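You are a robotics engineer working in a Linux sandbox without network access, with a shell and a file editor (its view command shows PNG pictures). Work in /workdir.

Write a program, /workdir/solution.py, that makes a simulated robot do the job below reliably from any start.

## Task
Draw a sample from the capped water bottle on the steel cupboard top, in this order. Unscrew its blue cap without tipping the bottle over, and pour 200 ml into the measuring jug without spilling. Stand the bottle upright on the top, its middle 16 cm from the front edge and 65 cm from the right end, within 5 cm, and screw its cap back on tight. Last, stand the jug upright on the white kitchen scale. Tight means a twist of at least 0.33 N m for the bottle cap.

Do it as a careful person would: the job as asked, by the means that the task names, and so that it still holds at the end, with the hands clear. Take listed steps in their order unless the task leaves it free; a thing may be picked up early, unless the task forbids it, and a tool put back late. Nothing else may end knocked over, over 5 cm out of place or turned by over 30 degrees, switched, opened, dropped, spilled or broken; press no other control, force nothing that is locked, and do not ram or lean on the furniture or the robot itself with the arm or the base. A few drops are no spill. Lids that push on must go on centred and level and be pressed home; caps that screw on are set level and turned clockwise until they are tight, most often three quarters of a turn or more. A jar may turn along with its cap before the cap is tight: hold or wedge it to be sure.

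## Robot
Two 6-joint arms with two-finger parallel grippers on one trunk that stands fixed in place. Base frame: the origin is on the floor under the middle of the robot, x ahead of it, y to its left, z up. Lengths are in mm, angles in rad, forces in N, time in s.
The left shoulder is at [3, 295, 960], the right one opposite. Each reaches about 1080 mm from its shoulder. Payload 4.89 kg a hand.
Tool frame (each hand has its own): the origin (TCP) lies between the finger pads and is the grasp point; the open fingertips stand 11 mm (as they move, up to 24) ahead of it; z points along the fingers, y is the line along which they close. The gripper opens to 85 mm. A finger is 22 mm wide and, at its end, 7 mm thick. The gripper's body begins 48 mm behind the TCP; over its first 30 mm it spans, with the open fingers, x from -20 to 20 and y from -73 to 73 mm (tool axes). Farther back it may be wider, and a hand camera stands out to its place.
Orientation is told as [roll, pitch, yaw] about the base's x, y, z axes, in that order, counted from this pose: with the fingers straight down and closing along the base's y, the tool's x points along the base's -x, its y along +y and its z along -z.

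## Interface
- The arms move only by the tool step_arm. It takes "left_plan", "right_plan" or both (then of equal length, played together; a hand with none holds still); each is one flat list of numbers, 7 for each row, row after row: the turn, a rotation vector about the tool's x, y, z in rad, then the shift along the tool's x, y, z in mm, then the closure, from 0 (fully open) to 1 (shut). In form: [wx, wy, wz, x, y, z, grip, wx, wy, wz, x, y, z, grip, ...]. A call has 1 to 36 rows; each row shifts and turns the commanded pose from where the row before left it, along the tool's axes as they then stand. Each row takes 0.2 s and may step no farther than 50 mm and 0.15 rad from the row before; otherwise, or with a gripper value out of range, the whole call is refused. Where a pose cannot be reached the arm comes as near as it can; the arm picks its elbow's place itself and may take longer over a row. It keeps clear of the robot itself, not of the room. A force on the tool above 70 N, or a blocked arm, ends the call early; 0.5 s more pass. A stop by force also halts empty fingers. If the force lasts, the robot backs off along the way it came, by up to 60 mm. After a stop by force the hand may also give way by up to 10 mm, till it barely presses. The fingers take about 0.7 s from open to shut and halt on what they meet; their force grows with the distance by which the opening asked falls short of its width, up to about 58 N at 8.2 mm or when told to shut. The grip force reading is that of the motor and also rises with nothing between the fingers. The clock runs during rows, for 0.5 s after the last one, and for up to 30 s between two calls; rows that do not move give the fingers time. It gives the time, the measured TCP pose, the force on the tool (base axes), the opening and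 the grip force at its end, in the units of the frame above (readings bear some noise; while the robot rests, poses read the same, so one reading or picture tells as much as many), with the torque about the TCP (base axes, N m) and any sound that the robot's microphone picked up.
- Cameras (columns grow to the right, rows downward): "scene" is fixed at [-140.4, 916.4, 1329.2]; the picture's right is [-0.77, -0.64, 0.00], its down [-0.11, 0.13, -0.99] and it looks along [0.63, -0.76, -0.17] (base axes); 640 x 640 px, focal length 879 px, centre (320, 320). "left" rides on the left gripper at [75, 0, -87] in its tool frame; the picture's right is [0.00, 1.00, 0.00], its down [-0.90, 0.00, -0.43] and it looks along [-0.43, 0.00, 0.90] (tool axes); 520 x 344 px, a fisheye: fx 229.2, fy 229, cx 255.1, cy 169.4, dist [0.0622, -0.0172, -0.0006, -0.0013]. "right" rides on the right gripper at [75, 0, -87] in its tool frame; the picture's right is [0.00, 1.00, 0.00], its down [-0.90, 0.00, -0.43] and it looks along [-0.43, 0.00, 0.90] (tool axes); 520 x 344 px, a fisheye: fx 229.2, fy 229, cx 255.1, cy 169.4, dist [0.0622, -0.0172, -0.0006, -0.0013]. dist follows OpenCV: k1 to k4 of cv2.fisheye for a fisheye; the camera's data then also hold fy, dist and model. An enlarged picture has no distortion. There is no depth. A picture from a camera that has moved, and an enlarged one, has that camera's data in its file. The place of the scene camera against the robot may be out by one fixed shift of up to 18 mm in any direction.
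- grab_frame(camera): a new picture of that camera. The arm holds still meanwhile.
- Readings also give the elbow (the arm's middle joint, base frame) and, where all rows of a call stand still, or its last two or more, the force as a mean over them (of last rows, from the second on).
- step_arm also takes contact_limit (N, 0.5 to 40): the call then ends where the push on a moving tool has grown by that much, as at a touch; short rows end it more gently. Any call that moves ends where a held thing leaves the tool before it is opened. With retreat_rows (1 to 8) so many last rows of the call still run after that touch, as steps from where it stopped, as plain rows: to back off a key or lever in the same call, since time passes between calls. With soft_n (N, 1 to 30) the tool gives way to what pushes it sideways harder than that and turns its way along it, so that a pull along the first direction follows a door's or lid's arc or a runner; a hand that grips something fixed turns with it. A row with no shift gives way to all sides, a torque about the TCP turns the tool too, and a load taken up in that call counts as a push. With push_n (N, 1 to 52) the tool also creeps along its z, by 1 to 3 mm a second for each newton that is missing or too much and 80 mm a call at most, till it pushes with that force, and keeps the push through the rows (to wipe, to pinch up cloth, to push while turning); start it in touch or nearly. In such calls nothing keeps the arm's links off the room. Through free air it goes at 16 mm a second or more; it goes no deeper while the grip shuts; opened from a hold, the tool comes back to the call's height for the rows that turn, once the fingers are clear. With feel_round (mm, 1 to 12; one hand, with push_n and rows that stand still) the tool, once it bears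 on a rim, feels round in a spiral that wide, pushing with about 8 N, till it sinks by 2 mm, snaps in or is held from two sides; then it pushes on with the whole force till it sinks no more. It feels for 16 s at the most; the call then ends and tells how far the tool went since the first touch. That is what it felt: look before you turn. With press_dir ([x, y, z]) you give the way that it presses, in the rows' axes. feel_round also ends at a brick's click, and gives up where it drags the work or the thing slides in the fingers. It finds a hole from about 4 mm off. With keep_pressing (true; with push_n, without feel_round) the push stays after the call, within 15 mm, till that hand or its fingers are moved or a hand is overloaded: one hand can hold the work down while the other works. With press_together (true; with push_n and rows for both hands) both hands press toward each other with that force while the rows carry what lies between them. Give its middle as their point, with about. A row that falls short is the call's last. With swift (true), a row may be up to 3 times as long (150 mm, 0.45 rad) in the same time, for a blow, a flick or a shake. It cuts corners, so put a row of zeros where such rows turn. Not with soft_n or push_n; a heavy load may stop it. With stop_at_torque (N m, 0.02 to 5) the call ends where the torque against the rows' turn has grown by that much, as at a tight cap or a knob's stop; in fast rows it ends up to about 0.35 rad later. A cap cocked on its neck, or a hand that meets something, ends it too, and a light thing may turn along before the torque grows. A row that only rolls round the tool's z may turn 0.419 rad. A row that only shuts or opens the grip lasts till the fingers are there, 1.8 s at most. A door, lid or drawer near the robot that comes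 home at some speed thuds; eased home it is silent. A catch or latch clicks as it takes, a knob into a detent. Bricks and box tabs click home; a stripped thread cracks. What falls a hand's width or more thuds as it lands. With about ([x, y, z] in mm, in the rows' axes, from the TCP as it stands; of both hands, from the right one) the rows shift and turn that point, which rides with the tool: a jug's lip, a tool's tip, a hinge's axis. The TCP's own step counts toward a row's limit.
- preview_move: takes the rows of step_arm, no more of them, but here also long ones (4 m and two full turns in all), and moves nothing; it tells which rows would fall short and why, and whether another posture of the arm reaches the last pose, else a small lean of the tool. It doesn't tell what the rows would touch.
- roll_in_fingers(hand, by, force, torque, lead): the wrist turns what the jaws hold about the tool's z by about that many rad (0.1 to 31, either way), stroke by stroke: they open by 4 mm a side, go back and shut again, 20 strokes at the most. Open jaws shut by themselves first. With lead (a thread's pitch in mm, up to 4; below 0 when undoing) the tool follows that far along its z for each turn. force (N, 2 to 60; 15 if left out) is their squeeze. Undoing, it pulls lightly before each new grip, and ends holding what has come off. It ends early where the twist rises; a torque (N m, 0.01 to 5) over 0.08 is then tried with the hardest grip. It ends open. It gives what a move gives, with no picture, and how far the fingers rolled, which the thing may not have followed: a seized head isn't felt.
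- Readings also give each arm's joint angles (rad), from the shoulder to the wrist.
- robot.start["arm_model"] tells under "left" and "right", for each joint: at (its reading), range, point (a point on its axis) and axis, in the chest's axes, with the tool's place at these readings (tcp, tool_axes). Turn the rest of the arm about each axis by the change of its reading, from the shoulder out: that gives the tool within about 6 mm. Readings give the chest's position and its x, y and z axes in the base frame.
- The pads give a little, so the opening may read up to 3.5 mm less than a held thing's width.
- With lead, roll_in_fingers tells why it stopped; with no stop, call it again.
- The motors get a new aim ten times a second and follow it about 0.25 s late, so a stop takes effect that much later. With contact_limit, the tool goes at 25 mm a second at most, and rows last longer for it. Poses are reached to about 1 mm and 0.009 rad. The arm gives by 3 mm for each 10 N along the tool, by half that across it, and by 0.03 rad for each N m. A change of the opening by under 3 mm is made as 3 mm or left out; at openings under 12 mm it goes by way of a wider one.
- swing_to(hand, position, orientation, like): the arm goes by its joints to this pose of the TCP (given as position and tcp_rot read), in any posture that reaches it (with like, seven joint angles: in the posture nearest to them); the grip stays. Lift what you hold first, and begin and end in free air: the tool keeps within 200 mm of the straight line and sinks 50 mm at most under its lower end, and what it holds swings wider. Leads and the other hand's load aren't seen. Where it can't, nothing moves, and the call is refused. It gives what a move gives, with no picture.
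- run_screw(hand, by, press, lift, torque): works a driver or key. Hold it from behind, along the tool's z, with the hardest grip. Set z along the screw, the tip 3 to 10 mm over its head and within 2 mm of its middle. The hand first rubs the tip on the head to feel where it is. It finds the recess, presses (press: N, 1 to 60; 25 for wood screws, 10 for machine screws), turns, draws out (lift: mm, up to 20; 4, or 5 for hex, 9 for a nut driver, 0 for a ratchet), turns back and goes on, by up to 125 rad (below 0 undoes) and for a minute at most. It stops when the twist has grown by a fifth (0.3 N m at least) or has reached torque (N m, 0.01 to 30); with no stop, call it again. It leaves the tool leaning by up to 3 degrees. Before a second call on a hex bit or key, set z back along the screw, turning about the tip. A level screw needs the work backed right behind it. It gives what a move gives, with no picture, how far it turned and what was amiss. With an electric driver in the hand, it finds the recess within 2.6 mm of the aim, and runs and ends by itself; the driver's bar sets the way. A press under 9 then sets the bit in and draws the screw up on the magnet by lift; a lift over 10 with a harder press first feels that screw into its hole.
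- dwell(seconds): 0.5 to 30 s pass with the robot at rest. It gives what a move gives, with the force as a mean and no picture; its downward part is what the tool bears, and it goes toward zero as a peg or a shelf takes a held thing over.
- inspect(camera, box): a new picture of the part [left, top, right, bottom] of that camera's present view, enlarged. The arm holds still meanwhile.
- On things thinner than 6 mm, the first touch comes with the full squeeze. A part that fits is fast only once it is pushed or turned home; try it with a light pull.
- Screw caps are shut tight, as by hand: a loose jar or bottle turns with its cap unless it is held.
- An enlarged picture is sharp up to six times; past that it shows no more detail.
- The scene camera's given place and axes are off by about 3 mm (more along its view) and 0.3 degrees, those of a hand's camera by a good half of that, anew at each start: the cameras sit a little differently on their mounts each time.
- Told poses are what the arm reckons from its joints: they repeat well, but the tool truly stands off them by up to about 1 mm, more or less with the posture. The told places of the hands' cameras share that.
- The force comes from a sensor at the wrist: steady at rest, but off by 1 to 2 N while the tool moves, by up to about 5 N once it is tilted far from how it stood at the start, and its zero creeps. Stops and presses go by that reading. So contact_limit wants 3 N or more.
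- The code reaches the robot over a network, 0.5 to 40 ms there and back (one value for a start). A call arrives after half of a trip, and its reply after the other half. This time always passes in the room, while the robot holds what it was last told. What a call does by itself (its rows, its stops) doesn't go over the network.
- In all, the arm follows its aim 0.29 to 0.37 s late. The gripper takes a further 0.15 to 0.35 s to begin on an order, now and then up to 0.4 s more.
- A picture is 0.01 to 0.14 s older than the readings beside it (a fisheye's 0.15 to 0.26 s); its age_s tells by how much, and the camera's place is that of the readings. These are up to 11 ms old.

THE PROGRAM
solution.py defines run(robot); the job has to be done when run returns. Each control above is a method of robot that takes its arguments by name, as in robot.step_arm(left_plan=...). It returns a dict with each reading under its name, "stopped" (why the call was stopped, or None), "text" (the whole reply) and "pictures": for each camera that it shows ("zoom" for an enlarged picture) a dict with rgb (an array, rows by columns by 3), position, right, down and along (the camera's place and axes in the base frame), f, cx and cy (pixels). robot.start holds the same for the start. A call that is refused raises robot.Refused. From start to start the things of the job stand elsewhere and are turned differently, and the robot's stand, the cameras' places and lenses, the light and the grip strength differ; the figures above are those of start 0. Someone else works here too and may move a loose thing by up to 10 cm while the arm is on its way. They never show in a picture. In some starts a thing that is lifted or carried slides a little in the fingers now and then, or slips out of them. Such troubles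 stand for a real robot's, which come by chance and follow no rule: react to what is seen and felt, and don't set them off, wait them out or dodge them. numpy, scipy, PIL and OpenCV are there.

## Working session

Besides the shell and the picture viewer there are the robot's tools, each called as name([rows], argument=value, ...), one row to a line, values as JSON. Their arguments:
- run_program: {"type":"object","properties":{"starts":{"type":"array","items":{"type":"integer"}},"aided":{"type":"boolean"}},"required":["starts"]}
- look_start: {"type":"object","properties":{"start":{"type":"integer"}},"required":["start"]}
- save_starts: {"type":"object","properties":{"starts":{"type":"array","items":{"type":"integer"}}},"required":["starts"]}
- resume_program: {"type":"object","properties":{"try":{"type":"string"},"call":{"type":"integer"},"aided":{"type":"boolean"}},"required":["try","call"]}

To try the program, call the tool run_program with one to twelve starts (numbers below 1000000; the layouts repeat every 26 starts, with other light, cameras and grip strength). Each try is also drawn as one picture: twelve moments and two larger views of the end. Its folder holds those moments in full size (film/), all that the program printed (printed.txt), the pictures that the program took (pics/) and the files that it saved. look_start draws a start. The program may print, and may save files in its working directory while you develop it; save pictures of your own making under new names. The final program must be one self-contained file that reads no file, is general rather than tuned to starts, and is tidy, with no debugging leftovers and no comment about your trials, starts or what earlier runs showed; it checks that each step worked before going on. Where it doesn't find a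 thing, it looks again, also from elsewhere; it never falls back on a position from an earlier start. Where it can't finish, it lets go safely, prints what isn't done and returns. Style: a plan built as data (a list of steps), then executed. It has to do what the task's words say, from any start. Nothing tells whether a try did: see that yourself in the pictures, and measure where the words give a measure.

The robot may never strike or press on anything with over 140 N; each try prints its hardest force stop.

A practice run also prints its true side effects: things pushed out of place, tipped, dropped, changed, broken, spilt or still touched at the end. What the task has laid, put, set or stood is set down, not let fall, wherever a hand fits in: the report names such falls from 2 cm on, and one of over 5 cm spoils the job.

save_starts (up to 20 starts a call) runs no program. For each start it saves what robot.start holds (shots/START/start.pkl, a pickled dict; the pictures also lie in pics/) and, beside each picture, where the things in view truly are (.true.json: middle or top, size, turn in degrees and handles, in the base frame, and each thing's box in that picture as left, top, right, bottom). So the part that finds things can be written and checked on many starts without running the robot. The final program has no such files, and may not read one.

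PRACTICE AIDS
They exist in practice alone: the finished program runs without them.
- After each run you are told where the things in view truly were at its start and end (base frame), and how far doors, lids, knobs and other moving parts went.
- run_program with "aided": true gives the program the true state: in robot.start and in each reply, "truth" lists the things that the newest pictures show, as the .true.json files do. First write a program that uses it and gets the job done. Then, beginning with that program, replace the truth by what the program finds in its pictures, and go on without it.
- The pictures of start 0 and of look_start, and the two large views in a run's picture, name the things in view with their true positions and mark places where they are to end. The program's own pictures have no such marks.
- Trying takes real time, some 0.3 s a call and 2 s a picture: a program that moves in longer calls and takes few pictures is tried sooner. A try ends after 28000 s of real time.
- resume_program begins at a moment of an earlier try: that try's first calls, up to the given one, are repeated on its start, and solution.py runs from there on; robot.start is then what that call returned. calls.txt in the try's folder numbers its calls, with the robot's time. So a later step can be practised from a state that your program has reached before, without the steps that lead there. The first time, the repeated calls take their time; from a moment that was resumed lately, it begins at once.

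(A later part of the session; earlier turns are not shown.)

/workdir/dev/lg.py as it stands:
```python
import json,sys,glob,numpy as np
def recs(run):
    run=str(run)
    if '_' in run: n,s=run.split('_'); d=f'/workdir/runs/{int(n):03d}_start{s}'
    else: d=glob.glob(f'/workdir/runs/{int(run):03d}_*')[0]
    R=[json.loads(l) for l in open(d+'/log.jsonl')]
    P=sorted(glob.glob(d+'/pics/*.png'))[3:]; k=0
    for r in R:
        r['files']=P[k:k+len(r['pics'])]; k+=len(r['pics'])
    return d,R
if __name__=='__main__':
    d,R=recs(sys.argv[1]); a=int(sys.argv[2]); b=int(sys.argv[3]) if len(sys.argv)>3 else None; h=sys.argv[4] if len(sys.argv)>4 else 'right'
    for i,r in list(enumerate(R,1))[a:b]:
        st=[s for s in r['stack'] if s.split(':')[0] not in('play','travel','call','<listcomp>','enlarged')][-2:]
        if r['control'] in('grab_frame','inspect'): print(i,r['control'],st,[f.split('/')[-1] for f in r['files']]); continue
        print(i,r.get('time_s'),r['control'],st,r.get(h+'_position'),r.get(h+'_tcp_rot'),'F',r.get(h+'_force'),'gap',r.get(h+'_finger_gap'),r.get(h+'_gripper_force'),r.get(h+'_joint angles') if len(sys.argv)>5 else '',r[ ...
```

run_program(starts=[7,8,9,10,11,12,13,16,18,20,21,22], aided=true)

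```text
start 7: the program ran to its end; ended at 389 s after 183 calls; force stops 0; side effects: none; picture: runs/013_start7/film.png
truly, at the start (base frame, mm): capped water bottle middle [745.0, -124.0, 1017.0], turned 143.0 degrees; measuring jug middle [927.0, -58.0, 972.0], turned 75.0 degrees; packing cupboard top top [842.0, -150.0, 900.0], turned -90.0 degrees; kitchen scale pan top [665.0, 144.0, 918.0], turned 180.0 degrees
truly, at the end (base frame, mm): capped water bottle middle [697.0, -197.0, 1017.0], turned 148.0 degrees; measuring jug middle [667.0, 143.0, 990.0], turned 129.0 degrees; packing cupboard top top [842.0, -150.0, 900.0], turned -90.0 degrees; kitchen scale pan top [665.0, 144.0, 918.0], turned 180.0 degrees; bottle cap middle [697.0, -197.0, 1130.0], turned 137.0 degrees; kitchen scale tare button middle [610.0, 248.0, 919.0], slid to -0.0 (shut 0.0, open 2.0); kitchen scale middle [665.0, 162.0, 909.0], turned 180.0 degrees; sponge middle [688.0, 450.0, 916.0]
truly, parts that move: kitchen scale tare button slides from 0 (shut) to 2 (open) mm: -0 at the start, -0 to -0 on the way, -0 at the end
== find the things on the top 0.0
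== take hold of the bottle 16.5
== bring the cap into the right hand's reach 29.0
== unscrew the cap 29.0
it has come off its thread and is still held -8.901
cap down True [0.8 0.4 0.8] 30.8
== pour the sample into the jug 113.6
weight 5.48
weight 5.3500000000000005
way -10 0 0 [np.float64(54.05576196327684), np.float64(61.02412008694694)]
flow [3.4, 3.24, 3.2] 82.03588664768156 81.90908871520952
flow [2.8, 2.65, 2.6] 84.67149250528334 84.58522270064991
flow [1.9, 1.77, 1.74] 85.70281653651882 85.68444532289195
weight 3.38
== stand the bottle on its place 223.4
touched True [-0.6  0.8 -0.8]
== screw the cap on tight 241.7
cap gap 30.8
touched True [ 699.8 -198.8 1151.7]
the twist at the wrist rose to the torque asked for 6.144 [ 699.9 -199.2 1145.9] 0.014
twist [0.71] 30.8
== let go of the bottle 335.0
== take hold of the jug 351.0
rim grasp (200, 90, 55) 93.5 38.56522727494337
touched False
gap 6.5 54.2
== stand the jug on the scale 368.0
weight 4.43 6.5
touched True [0.38333698 0.09096711 0.2       ]
The job is done.

start 8: the program ran to its end; ended at 386 s after 184 calls; force stops 0; side effects: none; picture: runs/013_start8/film.png
truly, at the start (base frame, mm): capped water bottle middle [718.0, -115.0, 1017.0], turned -15.0 degrees; measuring jug middle [886.0, -66.0, 972.0], turned -115.0 degrees; packing cupboard top top [842.0, -150.0, 900.0], turned -90.0 degrees; kitchen scale pan top [665.0, 144.0, 918.0], turned 180.0 degrees; bottle cap middle [718.0, -115.0, 1130.0], turned -15.0 degrees
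truly, at the end (base frame, mm): capped water bottle middle [698.0, -200.0, 1017.0], turned -31.0 degrees; measuring jug middle [665.0, 145.0, 990.0], turned -76.0 degrees; packing cupboard top top [842.0, -150.0, 900.0], turned -90.0 degrees; kitchen scale pan top [665.0, 144.0, 918.0], turned -180.0 degrees; bottle cap middle [698.0, -200.0, 1130.0], turned -26.0 degrees; kitchen scale tare button middle [610.0, 248.0, 919.0], slid to -0.0 (shut 0.0, open 2.0); kitchen scale middle [665.0, 162.0, 909.0], turned -180.0 degrees; sponge middle [688.0, 450.0, 916.0]
truly, parts that move: kitchen scale tare button slides from 0 (shut) to 2 (open) mm: -0 at the start, -0 to -0 on the way, -0 at the end
== find the things on the top 0.0
== take hold of the bottle 16.1
== bring the cap into the right hand's reach 28.6
== unscrew the cap 28.6
it has come off its thread and is still held -8.901
cap down True [ 0.5  0.2 -0.1] 30.8
== pour the sample into the jug 110.8
weight 5.22
weight 4.33
way -10 0 0 [np.float64(84.44895449438786), np.float64(95.9350723461522)]
flow [4.47, 4.39, 4.38] 81.9212950886554 81.90908871520952
flow [3.24, 3.03, 3.0] 84.67149250528334 84.58522270064991
flow [2.99, 2.87, 2.83] 85.4736334184665 85.68444532289195
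weight 3.2300000000000004
== stand the bottle on its place 221.6
touched True [ 0.   0.4 -0.9]
== screw the cap on tight 241.7
cap gap 30.8
touched True [ 701.8 -201.2 1147.9]
the twist at the wrist rose to the torque asked for 6.126 [ 701.  -200.7 1145.9] 0.145
twist [0.62] 31.2
== let go of the bottle 334.3
== take hold of the jug 350.2
rim grasp (190, 90, 55) 97.0 60.763222776712155
touched False
gap 6.2 55.0
== stand the jug on the scale 366.5
weight 3.43 4.7
touched True [ 1.01912305 -0.54417497 16.3       ]
The job is done.

start 9: the program ran to its end; ended at 377 s after 182 calls; force stops 0; side effects: none; picture: runs/013_start9/film.png
truly, at the start (base frame, mm): capped water bottle middle [685.0, -69.0, 1017.0], turned -26.0 degrees; measuring jug middle [785.0, 70.0, 972.0], turned 180.0 degrees; packing cupboard top top [842.0, -100.0, 900.0], turned -90.0 degrees; kitchen scale pan top [665.0, 194.0, 918.0], turned 180.0 degrees; bottle cap middle [685.0, -69.0, 1130.0], turned -26.0 degrees
truly, at the end (base frame, mm): capped water bottle middle [698.0, -149.0, 1017.0], turned -49.0 degrees; measuring jug middle [666.0, 196.0, 990.0], turned 176.0 degrees; packing cupboard top top [842.0, -100.0, 900.0], turned -90.0 degrees; kitchen scale pan top [665.0, 194.0, 918.0], turned 180.0 degrees; bottle cap middle [698.0, -149.0, 1130.0], turned -47.0 degrees; kitchen scale tare button middle [610.0, 298.0, 919.0], slid to -0.0 (shut 0.0, open 2.0); kitchen scale middle [665.0, 212.0, 909.0], turned 180.0 degrees; sponge middle [688.0, 500.0, 916.0]
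truly, parts that move: kitchen scale tare button slides from 0 (shut) to 2 (open) mm: -0 at the start, -0 to -0 on the way, -0 at the end; descaler spray trigger turns from 0 (shut) to 20 (open) degrees: -0 at the start, -0 to -0 on the way, -0 at the end
== find the things on the top 0.0
== take hold of the bottle 15.9
== bring the cap into the right hand's reach 27.5
== unscrew the cap 27.5
it has come off its thread and is still held -8.901
cap down True [ 0.4  0.2 -0.4] 30.8
== pour the sample into the jug 109.8
weight 6.140000000000001
weight 5.37
way -10 0 0 [np.float64(228.6085952402875), np.float64(240.0767062509732)]
flow [2.32, 2.16, 2.06] 81.86399930914232 81.90908871520952
flow [1.23, 1.08, 1.03] 84.4996051667441 84.58522270064991
flow [0.91, 0.76, 0.7] 85.87470387505807 85.68444532289195
weight 2.25
== stand the bottle on its place 215.2
touched True [-0.1 -0.1  0.2]
== screw the cap on tight 234.5
cap gap 30.8
touched True [ 699.9 -149.9 1151.6]
the twist at the wrist rose to the torque asked for 6.144 [ 700.3 -150.1 1146.9] 0.087
twist [0.6] 31.2
== let go of the bottle 326.9
== take hold of the jug 342.6
rim grasp (70, -90, 55) 112.0 210.13629496763622
touched False
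gap 6.4 61.6
== stand the jug on the scale 358.8
weight 3.84 5.9
touched True [0.35123394 0.32566267 0.9       ]
The job is done.

start 10: the program ran to its end; ended at 387 s after 182 calls; force stops 0; side effects: none; picture: runs/013_start10/film.png
truly, at the start (base frame, mm): capped water bottle middle [700.0, -30.0, 1017.0], turned 180.0 degrees; measuring jug middle [872.0, 23.0, 972.0], turned 23.0 degrees; packing cupboard top top [842.0, -50.0, 900.0], turned -90.0 degrees; kitchen scale pan top [665.0, 244.0, 918.0], turned 180.0 degrees; bottle cap middle [700.0, -30.0, 1130.0], turned 180.0 degrees; kitchen scale tare button middle [610.0, 348.0, 919.0], slid to -0.0 (shut 0.0, open 2.0); kitchen scale middle [665.0, 262.0, 909.0], turned 180.0 degrees
truly, at the end (base frame, mm): capped water bottle middle [699.0, -99.0, 1017.0], turned -174.0 degrees; measuring jug middle [665.0, 245.0, 990.0], turned 39.0 degrees; packing cupboard top top [842.0, -50.0, 900.0], turned -90.0 degrees; kitchen scale pan top [665.0, 244.0, 918.0], turned 180.0 degrees; bottle cap middle [699.0, -99.0, 1130.0], turned 156.0 degrees; kitchen scale tare button middle [610.0, 348.0, 919.0], slid to -0.0 (shut 0.0, open 2.0); kitchen scale middle [665.0, 262.0, 909.0], turned 180.0 degrees; sponge middle [688.0, 550.0, 916.0]
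truly, parts that move: kitchen scale tare button slides from 0 (shut) to 2 (open) mm: -0 at the start, -0 to -0 on the way, -0 at the end
== find the things on the top 0.0
== take hold of the bottle 16.5
== bring the cap into the right hand's reach 29.1
== unscrew the cap 29.1
it has come off its thread and is still held -8.901
cap down True [0.6 0.  0.4] 30.8
== pour the sample into the jug 112.4
weight 5.409999999999999
weight 4.69
way -10 0 0 [np.float64(135.70475543841656), np.float64(146.24922881127145)]
flow [8.19, 7.97, 7.92] 81.80670352962923 81.90908871520952
flow [7.56, 7.42, 7.37] 84.38501360771794 84.58522270064991
flow [7.44, 7.36, 7.34] 85.81740809554499 85.68444532289195
weight 3.37
== stand the bottle on its place 219.6
touched True [ 0.4 -0.2 -0.2]
== screw the cap on tight 237.0
cap gap 30.8
touched True [ 700.1 -101.1 1152.6]
the twist at the wrist rose to the torque asked for 6.562 [ 699.8 -100.1 1145.7] -0.672
twist [0.61] 31.6
== let go of the bottle 334.1
== take hold of the jug 349.7
rim grasp (70, -90, 55) 110.0 115.75729942843418
touched False
gap 5.9 55.2
== stand the jug on the scale 366.5
weight 4.36 5.9
touched True [0.04346226 0.19162375 0.2       ]
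The job is done.

start 11: the program ran to its end; ended at 391 s after 184 calls; force stops 0; side effects: sealed broken; picture: runs/013_start11/film.png
truly, at the start (base frame, mm): capped water bottle middle [714.0, -64.0, 1017.0], turned -123.0 degrees; measuring jug middle [970.0, 18.0, 972.0], turned -86.0 degrees; packing cupboard top top [842.0, -100.0, 900.0], turned -90.0 degrees; kitchen scale pan top [665.0, 194.0, 918.0], turned 180.0 degrees; bottle cap middle [714.0, -64.0, 1130.0], turned -123.0 degrees
truly, at the end (base frame, mm): capped water bottle middle [697.0, -149.0, 1017.0], turned -139.0 degrees; measuring jug middle [665.0, 194.0, 990.0], turned -73.0 degrees; packing cupboard top top [842.0, -100.0, 900.0], turned -90.0 degrees; kitchen scale pan top [665.0, 194.0, 918.0], turned 180.0 degrees; bottle cap middle [697.0, -149.0, 1130.0], turned -149.0 degrees; kitchen scale tare button middle [610.0, 298.0, 919.0], slid to -0.0 (shut 0.0, open 2.0); kitchen scale middle [665.0, 212.0, 909.0], turned 180.0 degrees; sponge middle [688.0, 500.0, 916.0]
truly, parts that move: kitchen scale tare button slides from 0 (shut) to 2 (open) mm: -0 at the start, -0 to -0 on the way, -0 at the end; descaler spray trigger turns from 0 (shut) to 20 (open) degrees: -0 at the start, -0 to -0 on the way, -0 at the end
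== find the things on the top 0.0
== take hold of the bottle 16.7
== bring the cap into the right hand's reach 30.5
== unscrew the cap 30.5
it has come off its thread and is still held -8.901
cap down True [ 0.6 -0.3  0.7] 31.5
== pour the sample into the jug 112.5
weight 4.43
weight 2.93
way -10 0 0 [np.float64(46.33674781032312), np.float64(52.379712694347745)]
flow [6.1, 6.09, 6.13] 81.69211197060307 81.90908871520952
flow [5.24, 5.06, 5.0] 84.61419672577026 84.58522270064991
flow [4.4, 4.26, 4.2] 85.87470387505807 85.68444532289195
weight 2.18
== stand the bottle on its place 223.7
touched True [0.9 0.1 0.5]
== screw the cap on tight 241.4
cap gap 31.2
touched True [ 702.  -151.7 1151.6]
the twist at the wrist rose to the torque asked for 6.161 [ 702.4 -151.5 1146.7] 0.29
twist [0.64] 31.2
== let go of the bottle 335.6
== take hold of the jug 351.5
rim grasp (220, 90, 55) 104.5 38.854014350624425
touched False
gap 6.5 64.0
== stand the jug on the scale 369.0
weight 3.99 6.5
touched True [0.69078142 0.20773219 0.5       ]
The job is done.

start 12: the program ran to its end; ended at 389 s after 196 calls; force stops 0; side effects: none; picture: runs/013_start12/film.png
truly, at the start (base frame, mm): capped water bottle middle [739.0, -71.0, 1017.0], turned 140.0 degrees; measuring jug middle [963.0, -11.0, 972.0], turned 17.0 degrees; packing cupboard top top [842.0, -100.0, 900.0], turned -90.0 degrees; kitchen scale pan top [665.0, 194.0, 918.0], turned 180.0 degrees; bottle cap middle [739.0, -71.0, 1130.0], turned 140.0 degrees
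truly, at the end (base frame, mm): capped water bottle middle [698.0, -148.0, 1017.0], turned 150.0 degrees; measuring jug middle [664.0, 195.0, 990.0], turned 33.0 degrees; packing cupboard top top [842.0, -100.0, 900.0], turned -90.0 degrees; kitchen scale pan top [665.0, 194.0, 918.0], turned -180.0 degrees; bottle cap middle [698.0, -148.0, 1130.0], turned 140.0 degrees; kitchen scale tare button middle [610.0, 298.0, 919.0], slid to -0.0 (shut 0.0, open 2.0); kitchen scale middle [665.0, 212.0, 909.0], turned -180.0 degrees; sponge middle [688.0, 500.0, 916.0]
truly, parts that move: kitchen scale tare button slides from 0 (shut) to 2 (open) mm: -0 at the start, -0 to -0 on the way, -0 at the end
== find the things on the top 0.0
== take hold of the bottle 16.0
== bring the cap into the right hand's reach 29.6
touched True [ 0.4 -0.3  0.4]
== unscrew the cap 39.7
it has come off its thread and is still held -8.901
cap down True [ 1.1 -0.1  0.8] 30.8
== pour the sample into the jug 119.0
weight 4.75
weight 4.86
way -10 0 0 [np.float64(43.012523105793434), np.float64(52.60888713918905)]
flow [2.86, 2.65, 2.6] 81.80670352962925 81.90908871520952
flow [1.98, 1.83, 1.79] 84.67149250528334 84.58522270064991
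flow [1.87, 1.75, 1.74] 85.70281653651882 85.68444532289195
weight 2.93
== stand the bottle on its place 227.6
touched True [-0.3 -0.6  1.1]
== screw the cap on tight 245.4
cap gap 30.8
touched True [ 700.3 -149.7 1147.5]
the twist at the wrist rose to the torque asked for 6.178 [ 699.4 -150.  1146.2] 0.08
twist [0.57] 30.8
== let go of the bottle 335.2
== take hold of the jug 350.9
rim grasp (70, -90, 45) 108.0 52.647201489330996
touched False
gap 7.3 57.1
== stand the jug on the scale 367.6
weight 4.68 6.7
touched True [0.17978189 0.65330499 0.        ]
The job is done.

start 13: the program crashed; ended at 3 s after 2 calls; force stops 0; side effects: none; picture: runs/013_start13/film.png
truly, at the start (base frame, mm): capped water bottle middle [748.0, -96.0, 1017.0], turned -165.0 degrees; measuring jug middle [785.0, 70.0, 972.0], turned 180.0 degrees; kitchen scale pan top [665.0, 194.0, 918.0], turned 180.0 degrees; kitchen scale tare button middle [610.0, 298.0, 919.0], slid to -0.0 (shut 0.0, open 2.0); kitchen scale middle [665.0, 212.0, 909.0], turned 180.0 degrees; bottle cap middle [748.0, -96.0, 1130.0], turned -165.0 degrees
truly, at the end (base frame, mm): capped water bottle middle [748.0, -96.0, 1017.0], turned -165.0 degrees; measuring jug middle [785.0, 70.0, 972.0], turned 180.0 degrees; kitchen scale pan top [665.0, 194.0, 918.0], turned 180.0 degrees; kitchen scale tare button middle [610.0, 298.0, 919.0], slid to -0.0 (shut 0.0, open 2.0); kitchen scale middle [665.0, 212.0, 909.0], turned 180.0 degrees; bottle cap middle [748.0, -96.0, 1130.0], turned -165.0 degrees
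truly, parts that move: kitchen scale tare button slides from 0 (shut) to 2 (open) mm: -0 at the start, -0 to -0 on the way, -0 at the end
== find the things on the top 0.0
Traceback (most recent call last):
  File "solution.py", line 879, in run
    _run(robot)
    ~~~~^^^^^^^
  File "solution.py", line 852, in run
    step(job)
    ~~~~^^^^^
  File "solution.py", line 497, in survey
    self.corner = find_corner(self.right.picture())
                  ~~~~~~~~~~~^^^^^^^^^^^^^^^^^^^^^^
  File "solution.py", line 881, in find_corner
    def find_corner(p): return Standing(_st('packing cupboard top').foot+[-302,-700,0])
                                        ~~~^^^^^^^^^^^^^^^^^^^^^^^^
  File "solution.py", line 880, in _st
    def _st(n,z=TOP_Z): t=_T[n]; return Standing(at_height(t.get('centre') or t['top'],z),t['yaw'])
                          ~~^^^
KeyError: 'packing cupboard top'

start 16: the program ran to its end; ended at 403 s after 199 calls; force stops 0; side effects: none; picture: runs/013_start16/film.png
truly, at the start (base frame, mm): capped water bottle middle [765.0, -88.0, 1017.0], turned -141.0 degrees; measuring jug middle [1016.0, -9.0, 972.0], turned 76.0 degrees; packing cupboard top top [842.0, -100.0, 900.0], turned -90.0 degrees; kitchen scale pan top [665.0, 194.0, 918.0], turned 180.0 degrees
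truly, at the end (base frame, mm): capped water bottle middle [687.0, -143.0, 1017.0], turned -144.0 degrees; measuring jug middle [673.0, 189.0, 990.0], turned 132.0 degrees; packing cupboard top top [842.0, -100.0, 900.0], turned -90.0 degrees; kitchen scale pan top [665.0, 194.0, 918.0], turned 180.0 degrees; bottle cap middle [687.0, -143.0, 1130.0], turned -148.0 degrees; kitchen scale tare button middle [610.0, 298.0, 919.0], slid to -0.0 (shut 0.0, open 2.0); kitchen scale middle [665.0, 212.0, 909.0], turned 180.0 degrees; sponge middle [688.0, 500.0, 916.0]
truly, parts that move: kitchen scale tare button slides from 0 (shut) to 2 (open) mm: -0 at the start, -0 to -0 on the way, -0 at the end; descaler spray trigger turns from 0 (shut) to 20 (open) degrees: -0 at the start, -0 to -0 on the way, -0 at the end
== find the things on the top 0.0
== take hold of the bottle 16.8
== bring the cap into the right hand's reach 28.4
touched True [ 0.  -0.5  1. ]
== unscrew the cap 38.5
it has come off its thread and is still held -8.901
cap down True [0.6 0.8 0.7] 30.8
== pour the sample into the jug 119.8
weight 4.57
weight 4.05
way -10 12 15 [np.float64(29.205578412005366), np.float64(46.21970270091981)]
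flow [0.69, 0.71, 0.73] 81.9212950886554 81.90908871520952
flow [-0.07, -0.24, -0.29] 84.49960516674409 84.58522270064991
flow [-0.25, -0.4, -0.4] 85.4736334184665 85.68444532289195
weight 2.67
== stand the bottle on its place 232.8
touched True [-0.1  0.3 -0.9]
== screw the cap on tight 255.1
cap gap 30.8
touched True [ 691.9 -146.7 1151.3]
the twist at the wrist rose to the torque asked for 6.144 [ 691.6 -145.3 1147.6] 0.089
twist [0.59] 31.3
== let go of the bottle 347.5
== take hold of the jug 363.4
rim grasp (200, 90, 28) 84.7 29.007026193746697
touched False
gap 10.3 55.4
== stand the jug on the scale 381.1
weight 6.32 8.7
touched True [ 0.27018632 -0.66583186  4.1       ]
The job is done.

start 18: the program ran to its end; ended at 134 s after 65 calls; force stops 0; side effects: sealed is still touched; picture: runs/013_start18/film.png
truly, at the start (base frame, mm): capped water bottle middle [750.0, -77.0, 1017.0], turned -136.0 degrees; measuring jug middle [785.0, 70.0, 972.0], turned 180.0 degrees; packing cupboard top top [842.0, -100.0, 900.0], turned -90.0 degrees; kitchen scale pan top [665.0, 194.0, 918.0], turned 180.0 degrees; bottle cap middle [750.0, -77.0, 1130.0], turned -136.0 degrees
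truly, at the end (base frame, mm): capped water bottle middle [722.0, -78.0, 1118.0], turned -126.0 degrees; measuring jug middle [785.0, 70.0, 972.0], turned 180.0 degrees; packing cupboard top top [842.0, -100.0, 900.0], turned -90.0 degrees; kitchen scale pan top [665.0, 194.0, 918.0], turned 180.0 degrees; bottle cap middle [775.0, -254.0, 907.0], turned -145.0 degrees; kitchen scale middle [665.0, 212.0, 909.0], turned 180.0 degrees; funnel middle [1008.0, -200.0, 962.0], turned 180.0 degrees; ink pad middle [978.0, 200.0, 908.0], turned -90.0 degrees
truly, parts that move: kitchen scale tare button slides from 0 (shut) to 2 (open) mm: -0 at the start, -0 to -0 on the way, -0 at the end
== find the things on the top 0.0
== take hold of the bottle 15.8
== bring the cap into the right hand's reach 28.7
touched True [-0.2 -0.2  4. ]
== unscrew the cap 41.8
it has come off its thread and is still held -8.901
cap down True [0.6 0.4 0.1] 31.3
== pour the sample into the jug 123.6
weight 3.94
Could not pour the sample into the jug: the left hand did not get to its aim: 69 mm short
Not done: pour the sample into the jug; stand the bottle on its place; screw the cap on tight; let go of the bottle; take hold of the jug; stand the jug on the scale

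start 20: the program ran to its end; ended at 400 s after 193 calls; force stops 0; side effects: none; picture: runs/013_start20/film.png
truly, at the start (base frame, mm): capped water bottle middle [766.0, -103.0, 1017.0], turned -36.0 degrees; measuring jug middle [1003.0, 36.0, 972.0], turned -95.0 degrees; packing cupboard top top [842.0, -100.0, 900.0], turned -90.0 degrees; kitchen scale pan top [665.0, 194.0, 918.0], turned 180.0 degrees; bottle cap middle [766.0, -103.0, 1130.0], turned -36.0 degrees
truly, at the end (base frame, mm): capped water bottle middle [700.0, -151.0, 1017.0], turned -31.0 degrees; measuring jug middle [662.0, 188.0, 990.0], turned -76.0 degrees; packing cupboard top top [842.0, -100.0, 900.0], turned -90.0 degrees; kitchen scale pan top [665.0, 194.0, 918.0], turned -180.0 degrees; bottle cap middle [700.0, -151.0, 1130.0], turned -40.0 degrees; kitchen scale tare button middle [610.0, 298.0, 919.0], slid to -0.0 (shut 0.0, open 2.0); kitchen scale middle [665.0, 212.0, 909.0], turned -180.0 degrees; sponge middle [688.0, 500.0, 916.0]
truly, parts that move: kitchen scale tare button slides from 0 (shut) to 2 (open) mm: -0 at the start, -0 to -0 on the way, -0 at the end; descaler spray trigger turns from 0 (shut) to 20 (open) degrees: -0 at the start, -0 to -0 on the way, -0 at the end
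== find the things on the top 0.0
== take hold of the bottle 17.1
== bring the cap into the right hand's reach 29.4
touched True [ 0.3 -0.1  0.3]
== unscrew the cap 41.9
it has come off its thread and is still held -8.901
cap down True [ 0.9  0.2 -0.1] 30.8
== pour the sample into the jug 123.8
weight 4.87
weight 4.58
way -10 0 0 [np.float64(23.406480652163737), np.float64(30.043972658934536)]
flow [2.55, 2.52, 2.48] 81.69211197060307 81.90908871520952
flow [1.82, 1.6, 1.52] 84.72878828479644 84.58522270064991
flow [1.21, 1.16, 1.13] 85.70281653651882 85.68444532289195
weight 3.17
== stand the bottle on its place 234.6
touched True [-0.1 -0.2 -0.5]
== screw the cap on tight 252.5
cap gap 30.8
touched True [ 699.8 -150.8 1151.6]
the twist at the wrist rose to the torque asked for 6.161 [ 700.1 -151.  1145.6] 0.08
twist [0.64] 30.8
== let go of the bottle 345.0
== take hold of the jug 361.0
rim grasp (210, 90, 45) 98.0 40.5475715771355
touched True
gap 4.4 47.3
== stand the jug on the scale 378.5
weight 2.75 4.4
touched True [ 0.16242257 -0.33428946  2.6       ]
The job is done.

start 21: the program ran to its end; ended at 113 s after 45 calls; force stops 0; side effects: sealed is still touched; picture: runs/013_start21/film.png
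truly, at the start (base frame, mm): capped water bottle middle [735.0, -96.0, 1017.0], turned 141.0 degrees; measuring jug middle [963.0, 31.0, 972.0], turned 32.0 degrees; packing cupboard top top [892.0, -100.0, 900.0], turned -90.0 degrees; kitchen scale pan top [715.0, 194.0, 918.0], turned 180.0 degrees; bottle cap middle [735.0, -96.0, 1130.0], turned 141.0 degrees
truly, at the end (base frame, mm): capped water bottle middle [736.0, -97.0, 1017.0], turned 150.0 degrees; measuring jug middle [963.0, 31.0, 972.0], turned 32.0 degrees; packing cupboard top top [892.0, -100.0, 900.0], turned -90.0 degrees; kitchen scale pan top [715.0, 194.0, 918.0], turned 180.0 degrees; bottle cap middle [826.0, -255.0, 907.0], turned 128.0 degrees; kitchen scale middle [715.0, 212.0, 909.0], turned 180.0 degrees; funnel middle [1058.0, -200.0, 962.0], turned 180.0 degrees; delivery crate middle [898.0, -560.0, 990.0], turned -90.0 degrees; kitchen scale tare button middle [660.0, 298.0, 919.0], slid to -0.0 (shut 0.0, open 2.0); ink pad middle [1028.0, 200.0, 908.0], turned -90.0 degrees
truly, parts that move: kitchen scale tare button slides from 0 (shut) to 2 (open) mm: -0 at the start, -0 to -0 on the way, -0 at the end
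== find the things on the top 0.0
== take hold of the bottle 16.5
== bring the cap into the right hand's reach 28.4
== unscrew the cap 28.4
it has come off its thread and is still held -8.901
cap down True [0.8 0.  0.1] 30.8
Could not unscrew the cap: the right hand did not get to its aim: 20 mm short
Not done: unscrew the cap; pour the sample into the jug; stand the bottle on its place; screw the cap on tight; let go of the bottle; take hold of the jug; stand the jug on the scale

start 22: the program ran to its end; ended at 398 s after 193 calls; force stops 0; side effects: none; picture: runs/013_start22/film.png
truly, at the start (base frame, mm): capped water bottle middle [743.0, -148.0, 1017.0], turned 6.0 degrees; measuring jug middle [925.0, -45.0, 972.0], turned -133.0 degrees; packing cupboard top top [892.0, -150.0, 900.0], turned -90.0 degrees; kitchen scale pan top [715.0, 144.0, 918.0], turned 180.0 degrees; bottle cap middle [743.0, -148.0, 1130.0], turned 6.0 degrees
truly, at the end (base frame, mm): capped water bottle middle [750.0, -200.0, 1017.0], turned 6.0 degrees; measuring jug middle [706.0, 141.0, 990.0], turned -176.0 degrees; packing cupboard top top [892.0, -150.0, 900.0], turned -90.0 degrees; kitchen scale pan top [715.0, 144.0, 918.0], turned 180.0 degrees; kitchen scale tare button middle [660.0, 248.0, 919.0], slid to -0.0 (shut 0.0, open 2.0); kitchen scale middle [715.0, 162.0, 909.0], turned 180.0 degrees; sponge middle [738.0, 450.0, 916.0]
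truly, parts that move: kitchen scale tare button slides from 0 (shut) to 2 (open) mm: -0 at the start, -0 to -0 on the way, -0 at the end
== find the things on the top 0.0
== take hold of the bottle 15.9
== bring the cap into the right hand's reach 28.6
== unscrew the cap 28.6
it has come off its thread and is still held -8.901
cap down True [-0.6  0.5 -0.7] 30.8
== pour the sample into the jug 112.7
weight 5.489999999999999
weight 5.859999999999999
way -10 0 0 [np.float64(61.629704960773324), np.float64(72.23569135674416)]
flow [4.14, 3.94, 3.88] 81.97859086816848 81.90908871520952
flow [2.8, 2.66, 2.61] 84.90067562333569 84.58522270064991
flow [3.02, 2.99, 2.99] 85.70281653651881 85.68444532289195
weight 3.76
== stand the bottle on its place 224.3
touched True [-0.3 -0.5  0.4]
== screw the cap on tight 242.2
cap gap 30.8
touched True [ 750.6 -201.4 1159.2]
the twist at the wrist rose to the torque asked for 5.777 [ 749.6 -199.7 1148.6] 0.093
twist [0.55] 23.9
== let go of the bottle 345.1
== take hold of the jug 361.4
rim grasp (110, -90, 55) 102.0 37.87646394976082
touched False
gap 6.4 54.1
== stand the jug on the scale 378.1
weight 3.93 6.4
touched True [-0.41033938 -0.93182071 -0.1       ]
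The job is done.
```

```bash
cd /workdir/dev; python3 slip.py 13_11 13_18 13_22 13_8 13_16 13_20 12_1 13_12 2>&1 | cut -c1-200; python3 lg.py 13_18 58 70 left q | cut -c1-500
```

```text
===== 13_11
1 2.7 capped water bottle at [ 714.  -64. 1017.] yaw -123.0 tilt 0 ['move', 'travel']
1 2.7 measuring jug at [970.  18. 972.] yaw -86.0 tilt 0 ['move', 'travel']
1 2.7 bottle cap at [ 714.  -64. 1130.] yaw -123.0 tilt 0 ['move', 'travel']
22 30.5 capped water bottle HELD [-21.7   0.6   1.5] yaw -123.0 tilt 0 ['set_jaws', 'play']
32 ['heard: crack'] ['unscrew_cap:560']
32 92.2 bottle cap HELD [ 0.6 -0.1 16.5] yaw 25.0 tilt 0 []
107 238.5 capped water bottle at [ 702. -151. 1017.] yaw -123.0 tilt 0 ['set_bottle_down', 'set_jaws']
107 238.5 bottle cap at [ 776. -255.  907.] yaw -141.0 tilt 0 ['set_bottle_down', 'set_jaws']
109 241.4 capped water bottle HELD [-21.4   0.6   3.4] yaw -123.0 tilt 0 ['set_bottle_down', 'set_jaws']
128 275.4 bottle cap HELD [ 0.5 -0.2 17.7] yaw -141.0 tilt 0 ['pick_up_cap', 'set_jaws']
140 326.8 capped water bottle HELD [-19.    0.4  -0.2] yaw -140.0 tilt 1 []
143 331.3 bottle cap HELD [ 0.5  0.1 15.9] yaw -150.0 tilt 1 ['set_jaws', 'play']
150 340.4 capped water bottle at [ 697. -149. 1017.] yaw -139.0 tilt 0 ['set_jaws', 'play']
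150 340.4 bottle cap at [ 697. -149. 1130.] yaw -149.0 tilt 0 ['set_jaws', 'play']
168 369.0 measuring jug HELD [27.7 41.4 62.4] yaw -100.0 tilt 0 ['set_jaws', 'play']
180 386.3 measuring jug at [665. 194. 990.] yaw -73.0 tilt 0 ['set_jaws', 'play']
===== 13_18
1 2.5 capped water bottle at [ 750.  -77. 1017.] yaw -136.0 tilt 0 ['move', 'travel']
1 2.5 measuring jug at [785.  70. 972.] yaw 180.0 tilt 0 ['move', 'travel']
3 6.1 bottle cap at [ 750.  -77. 1130.] yaw -136.0 tilt 0 ['swing']
20 28.7 capped water bottle HELD [-20.3   0.    2.3] yaw -136.0 tilt 0 ['set_jaws', 'play']
22 30.7 capped water bottle HELD [-24.8  -0.2   0.9] yaw -139.0 tilt 0 ['move', 'travel']
29 36.8 capped water bottle at [ 721.  -79. 1017.] yaw -125.0 tilt 0 ['set_bottle_down', 'set_jaws']
29 36.8 bottle cap at [ 721.  -79. 1130.] yaw -125.0 tilt 0 ['set_bottle_down', 'set_jaws']
33 41.8 capped water bottle HELD [-21.4  -0.1   2.3] yaw -125.0 tilt 0 ['set_bottle_down', 'set_jaws']
43 103.3 bottle cap HELD [-0.4  0.6 15. ] yaw 20.0 tilt 0 []
===== 13_22
1 2.1 capped water bottle at [ 743. -148. 1017.] yaw 6.0 tilt 0 ['move', 'travel']
1 2.1 measuring jug at [925. -45. 972.] yaw -133.0 tilt 0 ['move', 'travel']
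1 2.1 bottle cap at [ 743. -148. 1130.] yaw 6.0 tilt 0 ['move', 'travel']
20 28.6 capped water bottle HELD [-21.7  -0.4   1.1] yaw 6.0 tilt 0 ['set_jaws', 'play']
30 89.8 bottle cap HELD [ 0.4  0.8 14.8] yaw 158.0 tilt 0 []
36 102.9 bottle cap HELD [-0.  -1.6 14.9] yaw -4.0 tilt 1 ['put_cap_down', 'move']
109 239.8 capped water bottle at [ 751. -202. 1017.] yaw 6.0 tilt 0 ['set_bottle_down', 'set_jaws']
109 239.8 bottle cap at [ 825. -306.  907.] yaw -4.0 tilt 0 ['set_bottle_down', 'set_jaws']
111 242.2 capped water bottle HELD [-20.7   0.6   1.4] yaw 6.0 tilt 0 ['set_bottle_down', 'set_jaws']
137 282.2 bottle cap HELD [-0.1 -1.4 18.3] yaw -3.0 tilt 0 ['pick_up_cap', 'set_jaws']
149 ['heard: thud'] ['screw_cap_on:742']
162 357.1 capped water bottle at [ 750. -200. 1017.] yaw 6.0 tilt 0 ['move', 'travel']
191 397.9 measuring jug at [706. 141. 990.] yaw -176.0 tilt 0 ['move', 'travel']
===== 13_8
1 2.7 capped water bottle at [ 718. -115. 1017.] yaw -15.0 tilt 0 ['move', 'travel']
1 2.7 measuring jug at [886. -66. 972.] yaw -115.0 tilt 0 ['move', 'travel']
1 2.7 bottle cap at [ 718. -115. 1130.] yaw -15.0 tilt 0 ['move', 'travel']
20 28.6 capped water bottle HELD [-21.3   0.7  -0.1] yaw -15.0 tilt 0 ['set_jaws', 'play']
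30 90.1 bottle cap HELD [-0.5 -0.  15.6] yaw 137.0 tilt 0 []
60 136.9 capped water bottle HELD [-21.   -1.2   0.5] yaw -2.0 tilt 58 ['move', 'travel']
96 221.6 capped water bottle HELD [-19.9   0.3   0.5] yaw -5.0 tilt 1 ['load']
106 236.9 capped water bottle at [ 700. -201. 1017.] yaw -20.0 tilt 0 ['set_bottle_down', 'set_jaws']
106 236.9 bottle cap at [ 776. -304.  907.] yaw -27.0 tilt 0 ['set_bottle_down', 'set_jaws']
110 241.7 capped water bottle HELD [-21.2  -0.1   1.7] yaw -21.0 tilt 0 ['set_bottle_down', 'set_jaws']
128 274.4 bottle cap HELD [ 0.6  0.5 17.7] yaw -27.0 tilt 0 ['pick_up_cap', 'set_jaws']
135 284.6 bottle cap HELD [ 0.8  0.3 13.9] yaw -17.0 tilt 1 ['feel', 'travel']
140 325.9 capped water bottle HELD [-20.2   0.   -0.2] yaw -31.0 tilt 0 []
150 338.8 capped water bottle at [ 698. -200. 1017.] yaw -31.0 tilt 0 ['set_jaws', 'play']
150 338.8 bottle cap at [ 698. -200. 1130.] yaw -26.0 tilt 0 ['set_jaws', 'play']
168 366.5 measuring jug HELD [27.2 41.7 61.3] yaw -128.0 tilt 0 ['set_jaws', 'play']
171 369.4 measuring jug HELD [36.6 40.6 75. ] yaw -134.0 tilt 2 ['move', 'travel']
179 380.1 measuring jug HELD [35.3 41.7 74.4] yaw -78.0 tilt 2 ['feel', 'travel']
180 381.6 measuring jug at [665. 145. 990.] yaw -76.0 tilt 0 ['set_jaws', 'play']
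===== 13_16
1 2.5 capped water bottle at [ 765.  -88. 1017.] yaw -141.0 tilt 0 ['move', 'travel']
1 2.5 measuring jug at [1016.   -9.  972.] yaw 76.0 tilt 0 ['move', 'travel']
3 6.1 bottle cap at [ 765.  -88. 1130.] yaw -141.0 tilt 0 ['swing']
20 28.4 capped water bottle HELD [-21.8   1.4   0.8] yaw -141.0 tilt 0 ['set_jaws', 'play']
29 36.2 capped water bottle at [ 719.  -82. 1017.] yaw -141.0 tilt 0 ['set_bottle_down', 'set_jaws']
29 36.2 bottle cap at [ 719.  -82. 1130.] yaw -141.0 tilt 0 ['set_bottle_down', 'set_jaws']
31 38.5 capped water bottle HELD [-20.8   1.2   0.8] yaw -140.0 tilt 0 ['set_bottle_down', 'set_jaws']
41 99.8 bottle cap HELD [-0.   0.1 14.5] yaw 12.0 tilt 0 []
71 146.1 capped water bottle HELD [-19.5  -0.1   1.7] yaw -110.0 tilt 57 ['move', 'travel']
76 154.1 capped water bottle HELD [-18.2  -0.8  -2.4] yaw -119.0 tilt 74 ['move', 'travel']
111 236.7 capped water bottle HELD [-19.    0.9  -2.4] yaw -123.0 tilt 3 ['move', 'travel']
120 249.7 capped water bottle at [ 692. -145. 1017.] yaw -138.0 tilt 0 ['set_bottle_down', 'set_jaws']
120 249.7 bottle cap at [ 774. -253.  907.] yaw -152.0 tilt 0 ['set_bottle_down', 'set_jaws']
125 255.1 capped water bottle HELD [-21.1   0.7  -8.5] yaw -138.0 tilt 0 ['set_bottle_down', 'set_jaws']
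143 287.9 bottle cap HELD [-0.   0.3 17.5] yaw -152.0 tilt 0 ['pick_up_cap', 'set_jaws']
155 340.3 capped water bottle HELD [-20.5   1.1 -13.2] yaw -144.0 tilt 1 []
158 343.4 bottle cap HELD [ 2.5  0.1 16.6] yaw -148.0 tilt 1 ['set_jaws', 'play']
165 352.2 capped water bottle at [ 687. -143. 1017.] yaw -144.0 tilt 0 ['set_jaws', 'play']
165 352.2 bottle cap at [ 687. -143. 1130.] yaw -148.0 tilt 0 ['set_jaws', 'play']
183 381.1 measuring jug HELD [65.6 56.6 22. ] yaw 90.0 tilt 4 ['set_jaws', 'play']
186 384.0 measuring jug HELD [66.5 55.2 27.9] yaw 88.0 tilt 5 ['move', 'travel']
195 398.5 measuring jug at [673. 189. 990.] yaw 132.0 tilt 0 ['set_jaws', 'play']
===== 13_20
1 2.9 capped water bottle at [ 766. -103. 1017.] yaw -36.0 tilt 0 ['move', 'travel']
1 2.9 measuring jug at [1003.   36.  972.] yaw -95.0 tilt 0 ['move', 'travel']
3 6.5 bottle cap at [ 766. -103. 1130.] yaw -36.0 tilt 0 ['swing']
20 29.4 capped water bottle HELD [-21.3   0.2   1.3] yaw -35.0 tilt 0 ['set_jaws', 'play']
29 37.3 capped water bottle at [ 721.  -81. 1017.] yaw -35.0 tilt 0 ['set_bottle_down', 'set_jaws']
29 37.3 bottle cap at [ 721.  -81. 1130.] yaw -35.0 tilt 0 ['set_bottle_down', 'set_jaws']
33 41.9 capped water bottle HELD [-21.3  -0.3   1.2] yaw -35.0 tilt 0 ['set_bottle_down', 'set_jaws']
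43 103.4 bottle cap HELD [-0.4 -1.  14.4] yaw 115.0 tilt 0 []
48 112.8 bottle cap HELD [ 0.5  1.1 15.2] yaw -49.0 tilt 1 ['put_cap_down', 'move']
70 144.6 capped water bottle HELD [-19.4   0.5   1.1] yaw -15.0 tilt 45 ['load']
117 249.6 capped water bottle at [ 700. -150. 1017.] yaw -30.0 tilt 0 ['set_bottle_down', 'set_jaws']
117 249.6 bottle cap at [ 776. -254.  907.] yaw -49.0 tilt 0 ['set_bottle_down', 'set_jaws']
119 252.5 capped water bottle HELD [-21.2  -0.1   0.3] yaw -30.0 tilt 0 ['set_bottle_down', 'set_jaws']
137 286.0 bottle cap HELD [-0.7  0.6 17.9] yaw -48.0 tilt 0 ['pick_up_cap', 'set_jaws']
152 340.7 bottle cap HELD [-0.   0.7 15.7] yaw -40.0 tilt 0 ['set_jaws', 'play']
159 349.8 capped water bottle at [ 700. -151. 1017.] yaw -31.0 tilt 0 ['set_jaws', 'play']
159 349.8 bottle cap at [ 700. -151. 1130.] yaw -40.0 tilt 0 ['set_jaws', 'play']
177 378.5 measuring jug HELD [47.4 46.3 68.5] yaw -114.0 tilt 4 ['set_jaws', 'play']
180 381.4 measuring jug HELD [49.3 41.4 69.8] yaw -114.0 tilt 1 ['move', 'travel']
189 396.1 measuring jug at [662. 188. 990.] yaw -76.0 tilt 0 ['set_jaws', 'play']
===== 12_1
1 2.7 capped water bottle at [ 709.  -91. 1017.] yaw -33.0 tilt 0 ['move', 'travel']
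1 2.7 measuring jug at [837. -90. 972.] yaw -98.0 tilt 0 ['move', 'travel']
1 2.7 bottle cap at [ 709.  -91. 1130.] yaw -33.0 tilt 0 ['move', 'travel']
20 28.1 capped water bottle HELD [-21.5  -1.1   2. ] yaw -34.0 tilt 0 ['set_jaws', 'play']
30 88.7 bottle cap HELD [-0.4 -0.1 11.9] yaw 116.0 tilt 0 []
66 146.3 capped water bottle HELD [-23.2  -0.6   2.4] yaw -17.0 tilt 78 ['move', 'travel']
95 216.3 capped water bottle HELD [-20.8  -0.5   1.7] yaw -45.0 tilt 1 ['move', 'travel']
107 233.2 capped water bottle at [ 705. -151. 1017.] yaw -38.0 tilt 0 ['set_bottle_down', 'set_jaws']
107 233.2 bottle cap at [ 776. -259.  907.] yaw -48.0 tilt 0 ['set_bottle_down', 'set_jaws']
109 236.2 capped water bottle HELD [-20.8  -0.9   6.7] yaw -39.0 tilt 0 ['set_bottle_down', 'set_jaws']
128 270.2 bottle cap HELD [ 0.2  0.7 17.9] yaw -48.0 tilt 0 ['pick_up_cap', 'set_jaws']
140 322.0 capped water bottle HELD [-19.1  -0.6   4.7] yaw -42.0 tilt 0 []
143 325.1 bottle cap HELD [ 2.1  0.6 15.5] yaw -43.0 tilt 0 ['set_jaws', 'play']
150 334.1 capped water bottle at [ 705. -150. 1017.] yaw -42.0 tilt 0 ['set_jaws', 'play']
150 334.1 bottle cap at [ 705. -150. 1130.] yaw -43.0 tilt 0 ['set_jaws', 'play']
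168 361.6 measuring jug HELD [26.1 43.3 63. ] yaw -116.0 tilt 0 ['set_jaws', 'play']
175 371.9 measuring jug HELD [26.6 42.5 66.9] yaw -70.0 tilt 2 ['move', 'travel']
180 377.6 measuring jug at [666. 192. 990.] yaw -74.0 tilt 0 ['set_jaws', 'play']
===== 13_12
1 2.6 capped water bottle at [ 739.  -71. 1017.] yaw 140.0 tilt 0 ['move', 'travel']
1 2.6 measuring jug at [963. -11. 972.] yaw 17.0 tilt 0 ['move', 'travel']
1 2.6 bottle cap at [ 739.  -71. 1130.] yaw 140.0 tilt 0 ['move', 'travel']
23 29.6 capped water bottle HELD [-21.5   0.1   0.8] yaw 140.0 tilt 0 ['set_jaws', 'play']
32 37.0 capped water bottle at [ 720.  -82. 1017.] yaw 141.0 tilt 0 ['set_bottle_down', 'set_jaws']
32 37.0 bottle cap at [ 720.  -82. 1130.] yaw 141.0 tilt 0 ['set_bottle_down', 'set_jaws']
34 39.7 capped water bottle HELD [-21.2   0.4   2.3] yaw 141.0 tilt 0 ['set_bottle_down', 'set_jaws']
44 99.5 bottle cap HELD [-0.5 -0.1 15.1] yaw -67.0 tilt 0 []
46 101.3 capped water bottle HELD [-20.6   0.    0.6] yaw 149.0 tilt 0 ['move', 'travel']
50 112.5 bottle cap HELD [-0.4  0.  13. ] yaw 131.0 tilt 1 ['put_cap_down', 'move']
103 215.5 capped water bottle HELD [-20.9  -0.2  -2. ] yaw 169.0 tilt 60 ['move', 'travel']
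114 235.4 capped water bottle HELD [-20.6   0.1  -6.7] yaw 150.0 tilt 2 ['set_bottle_down', 'move']
119 241.7 capped water bottle at [ 698. -150. 1017.] yaw 150.0 tilt 0 ['set_bottle_down', 'set_jaws']
119 241.7 bottle cap at [ 777. -255.  907.] yaw 131.0 tilt 0 ['set_bottle_down', 'set_jaws']
122 245.4 capped water bottle HELD [-21.    0.4  -0. ] yaw 150.0 tilt 1 ['set_bottle_down', 'set_jaws']
140 277.5 bottle cap HELD [-0.  -0.5 17.9] yaw 131.0 tilt 0 ['pick_up_cap', 'set_jaws']
142 281.5 bottle cap HELD [ 1.  -0.6 14.6] yaw 132.0 tilt 0 ['pick_up_cap', 'move']
156 332.4 bottle cap HELD [-0.5  0.1 15.2] yaw 138.0 tilt 1 ['play']
162 340.0 capped water bottle at [ 698. -148. 1017.] yaw 150.0 tilt 0 ['set_jaws', 'play']
162 340.0 bottle cap at [ 698. -148. 1130.] yaw 140.0 tilt 0 ['set_jaws', 'play']
180 367.6 measuring jug HELD [ 38.6 -41.   57.5] yaw 31.0 tilt 0 ['set_jaws', 'play']
192 385.1 measuring jug at [664. 195. 990.] yaw 33.0 tilt 0 ['set_jaws', 'play']
59 127.8 step_arm ['pour:639', 'move:384'] [719.6, -79.1, 1053.5] [2.506, 1.568, -0.375] F [-1.0, -1.4, -6.9] gap 47.5 33.0 [0.731, 0.822, 0.0, 0.998, 0.255, -2.562, -0.002] []
60 129.3 dwell ['pour:640', 'load:408'] [719.7, -79.1, 1053.6] [2.494, 1.567, -0.387] F [-0.9, -1.5, -6.7] gap 47.5 33.1 [0.731, 0.822, 0.0, 0.998, 0.255, -2.562, -0.002] []
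61 grab_frame ['picture:411', 'picture:309'] ['075_left.png']
62 131.2 step_arm ['pour:643', 'move:384'] [719.7, -78.7, 1139.5] [2.643, 1.568, -0.239] F [-0.6, -1.9, -7.2] gap 47.5 33.1 [0.73, 0.782, 0.0, 0.848, 0.065, -2.562, -0.003] ['left hand out of reach, approached as far as the arm can: row 6 (row 6: the arm would meet the other arm; short by 14.0 mm and 0.0 rad)']
63 132.0 step_arm ['pour:643', 'move:389'] [719.7, -78.7, 1139.4] [2.496, 1.567, -0.386] F [-0.6, -2.0, -7.2] gap 47.5 32.8 [0.73, 0.782, 0.0, 0.848, 0.065, -2.56, -0.002] ['left hand out of reach, approached as far as the arm can: row 1 (row 1: the arm would meet the other arm; short by 7.0 mm and 0.0 rad)']
64 132.8 step_arm ['pour:643', 'move:389'] [719.8, -78.8, 1139.4] [2.499, 1.567, -0.382] F [-0.7, -1.9, -7.1] gap 47.5 32.7 [0.73, 0.782, 0.0, 0.848, 0.065, -2.56, -0.002] ['left hand out of reach, approached as far as the arm can: row 1 (row 1: the arm would meet the other arm; short by 7.0 mm and 0.0 rad)']
65 133.7 step_arm ['pour:643', 'move:389'] [719.7, -78.7, 1139.4] [2.491, 1.568, -0.391] F [-0.7, -2.1, -7.1] gap 47.5 33.1 [0.73, 0.782, 0.0, 0.848, 0.065, -2.56, -0.002] ['left hand out of reach, approached as far as the arm can: row 1 (row 1: the arm would meet the other arm; short by 7.0 mm and 0.0 rad)']
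```

```bash
cd /workdir/dev; python3 - <<'E'
from lg import recs
import glob,numpy as np
for d in sorted(glob.glob('../runs/01[123]_*')):
    n=d.split('/')[-1]; run=n[:3]+'_'+n.split('start')[1]
    try: _,R=recs(run)
    except Exception as e: continue
    L=[(r['left_gripper_force'],r['left_finger_gap']) for r in R if r.get('left_finger_gap') and 40<r['left_finger_gap']<60 and r['left_gripper_force']>5]
    Rr=[(r['right_gripper_force'],r['right_finger_gap']) for r in R if r.get('right_finger_gap') and r['right_gripper_force']>5]
    if not L: continue
    L=np.array(L); Rr=np.array(Rr)
    heard=[(i,e) for i,r in enumerate(R,1) for e in r['extra'] if 'heard' in e]
    print(run,'left max force',L[:,0].max(),'gap',L[:,1].min(),L[:,1].max(),'right',Rr[:,0].max(),'max torque R',max(abs(r['right_torque'][2]) for r in R if r.get('right_torque')),heard)
E
```

```text
011_0 left max force 48.2 gap 47.7 51.5 right 57.5 max torque R 0.22 []
011_1 left max force 35.6 gap 48.1 48.5 right 62.9 max torque R 0.06 [(36, 'heard: thud')]
011_3 left max force 58.1 gap 45.6 49.2 right 66.3 max torque R 0.19 []
011_4 left max force 44.9 gap 48.0 49.2 right 61.3 max torque R 0.18 []
012_1 left max force 35.8 gap 47.4 48.5 right 63.5 max torque R 0.61 []
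012_5 left max force 38.0 gap 47.6 49.1 right 61.3 max torque R 0.58 []
012_6 left max force 27.3 gap 47.7 48.0 right 56.3 max torque R 0.62 []
013_10 left max force 56.0 gap 47.5 54.3 right 56.2 max torque R 0.6 []
013_11 left max force 58.8 gap 45.2 48.8 right 65.3 max torque R 0.62 [(32, 'heard: crack')]
013_12 left max force 43.1 gap 47.6 49.3 right 58.1 max torque R 0.56 []
013_16 left max force 29.9 gap 47.6 48.8 right 56.3 max torque R 0.6 []
013_18 left max force 46.0 gap 47.5 48.2 right 58.1 max torque R 0.15 []
013_20 left max force 30.0 gap 47.5 49.3 right 51.2 max torque R 0.64 []
013_21 left max force 36.0 gap 47.1 48.3 right 62.0 max torque R 0.03 []
013_22 left max force 54.4 gap 47.1 54.5 right 54.4 max torque R 0.55 [(149, 'heard: thud')]
013_7 left max force 27.8 gap 47.3 48.5 right 55.5 max torque R 0.71 []
013_8 left max force 33.9 gap 47.6 49.1 right 56.3 max torque R 0.64 []
013_9 left max force 57.1 gap 46.4 48.4 right 62.2 max torque R 0.6 []
```

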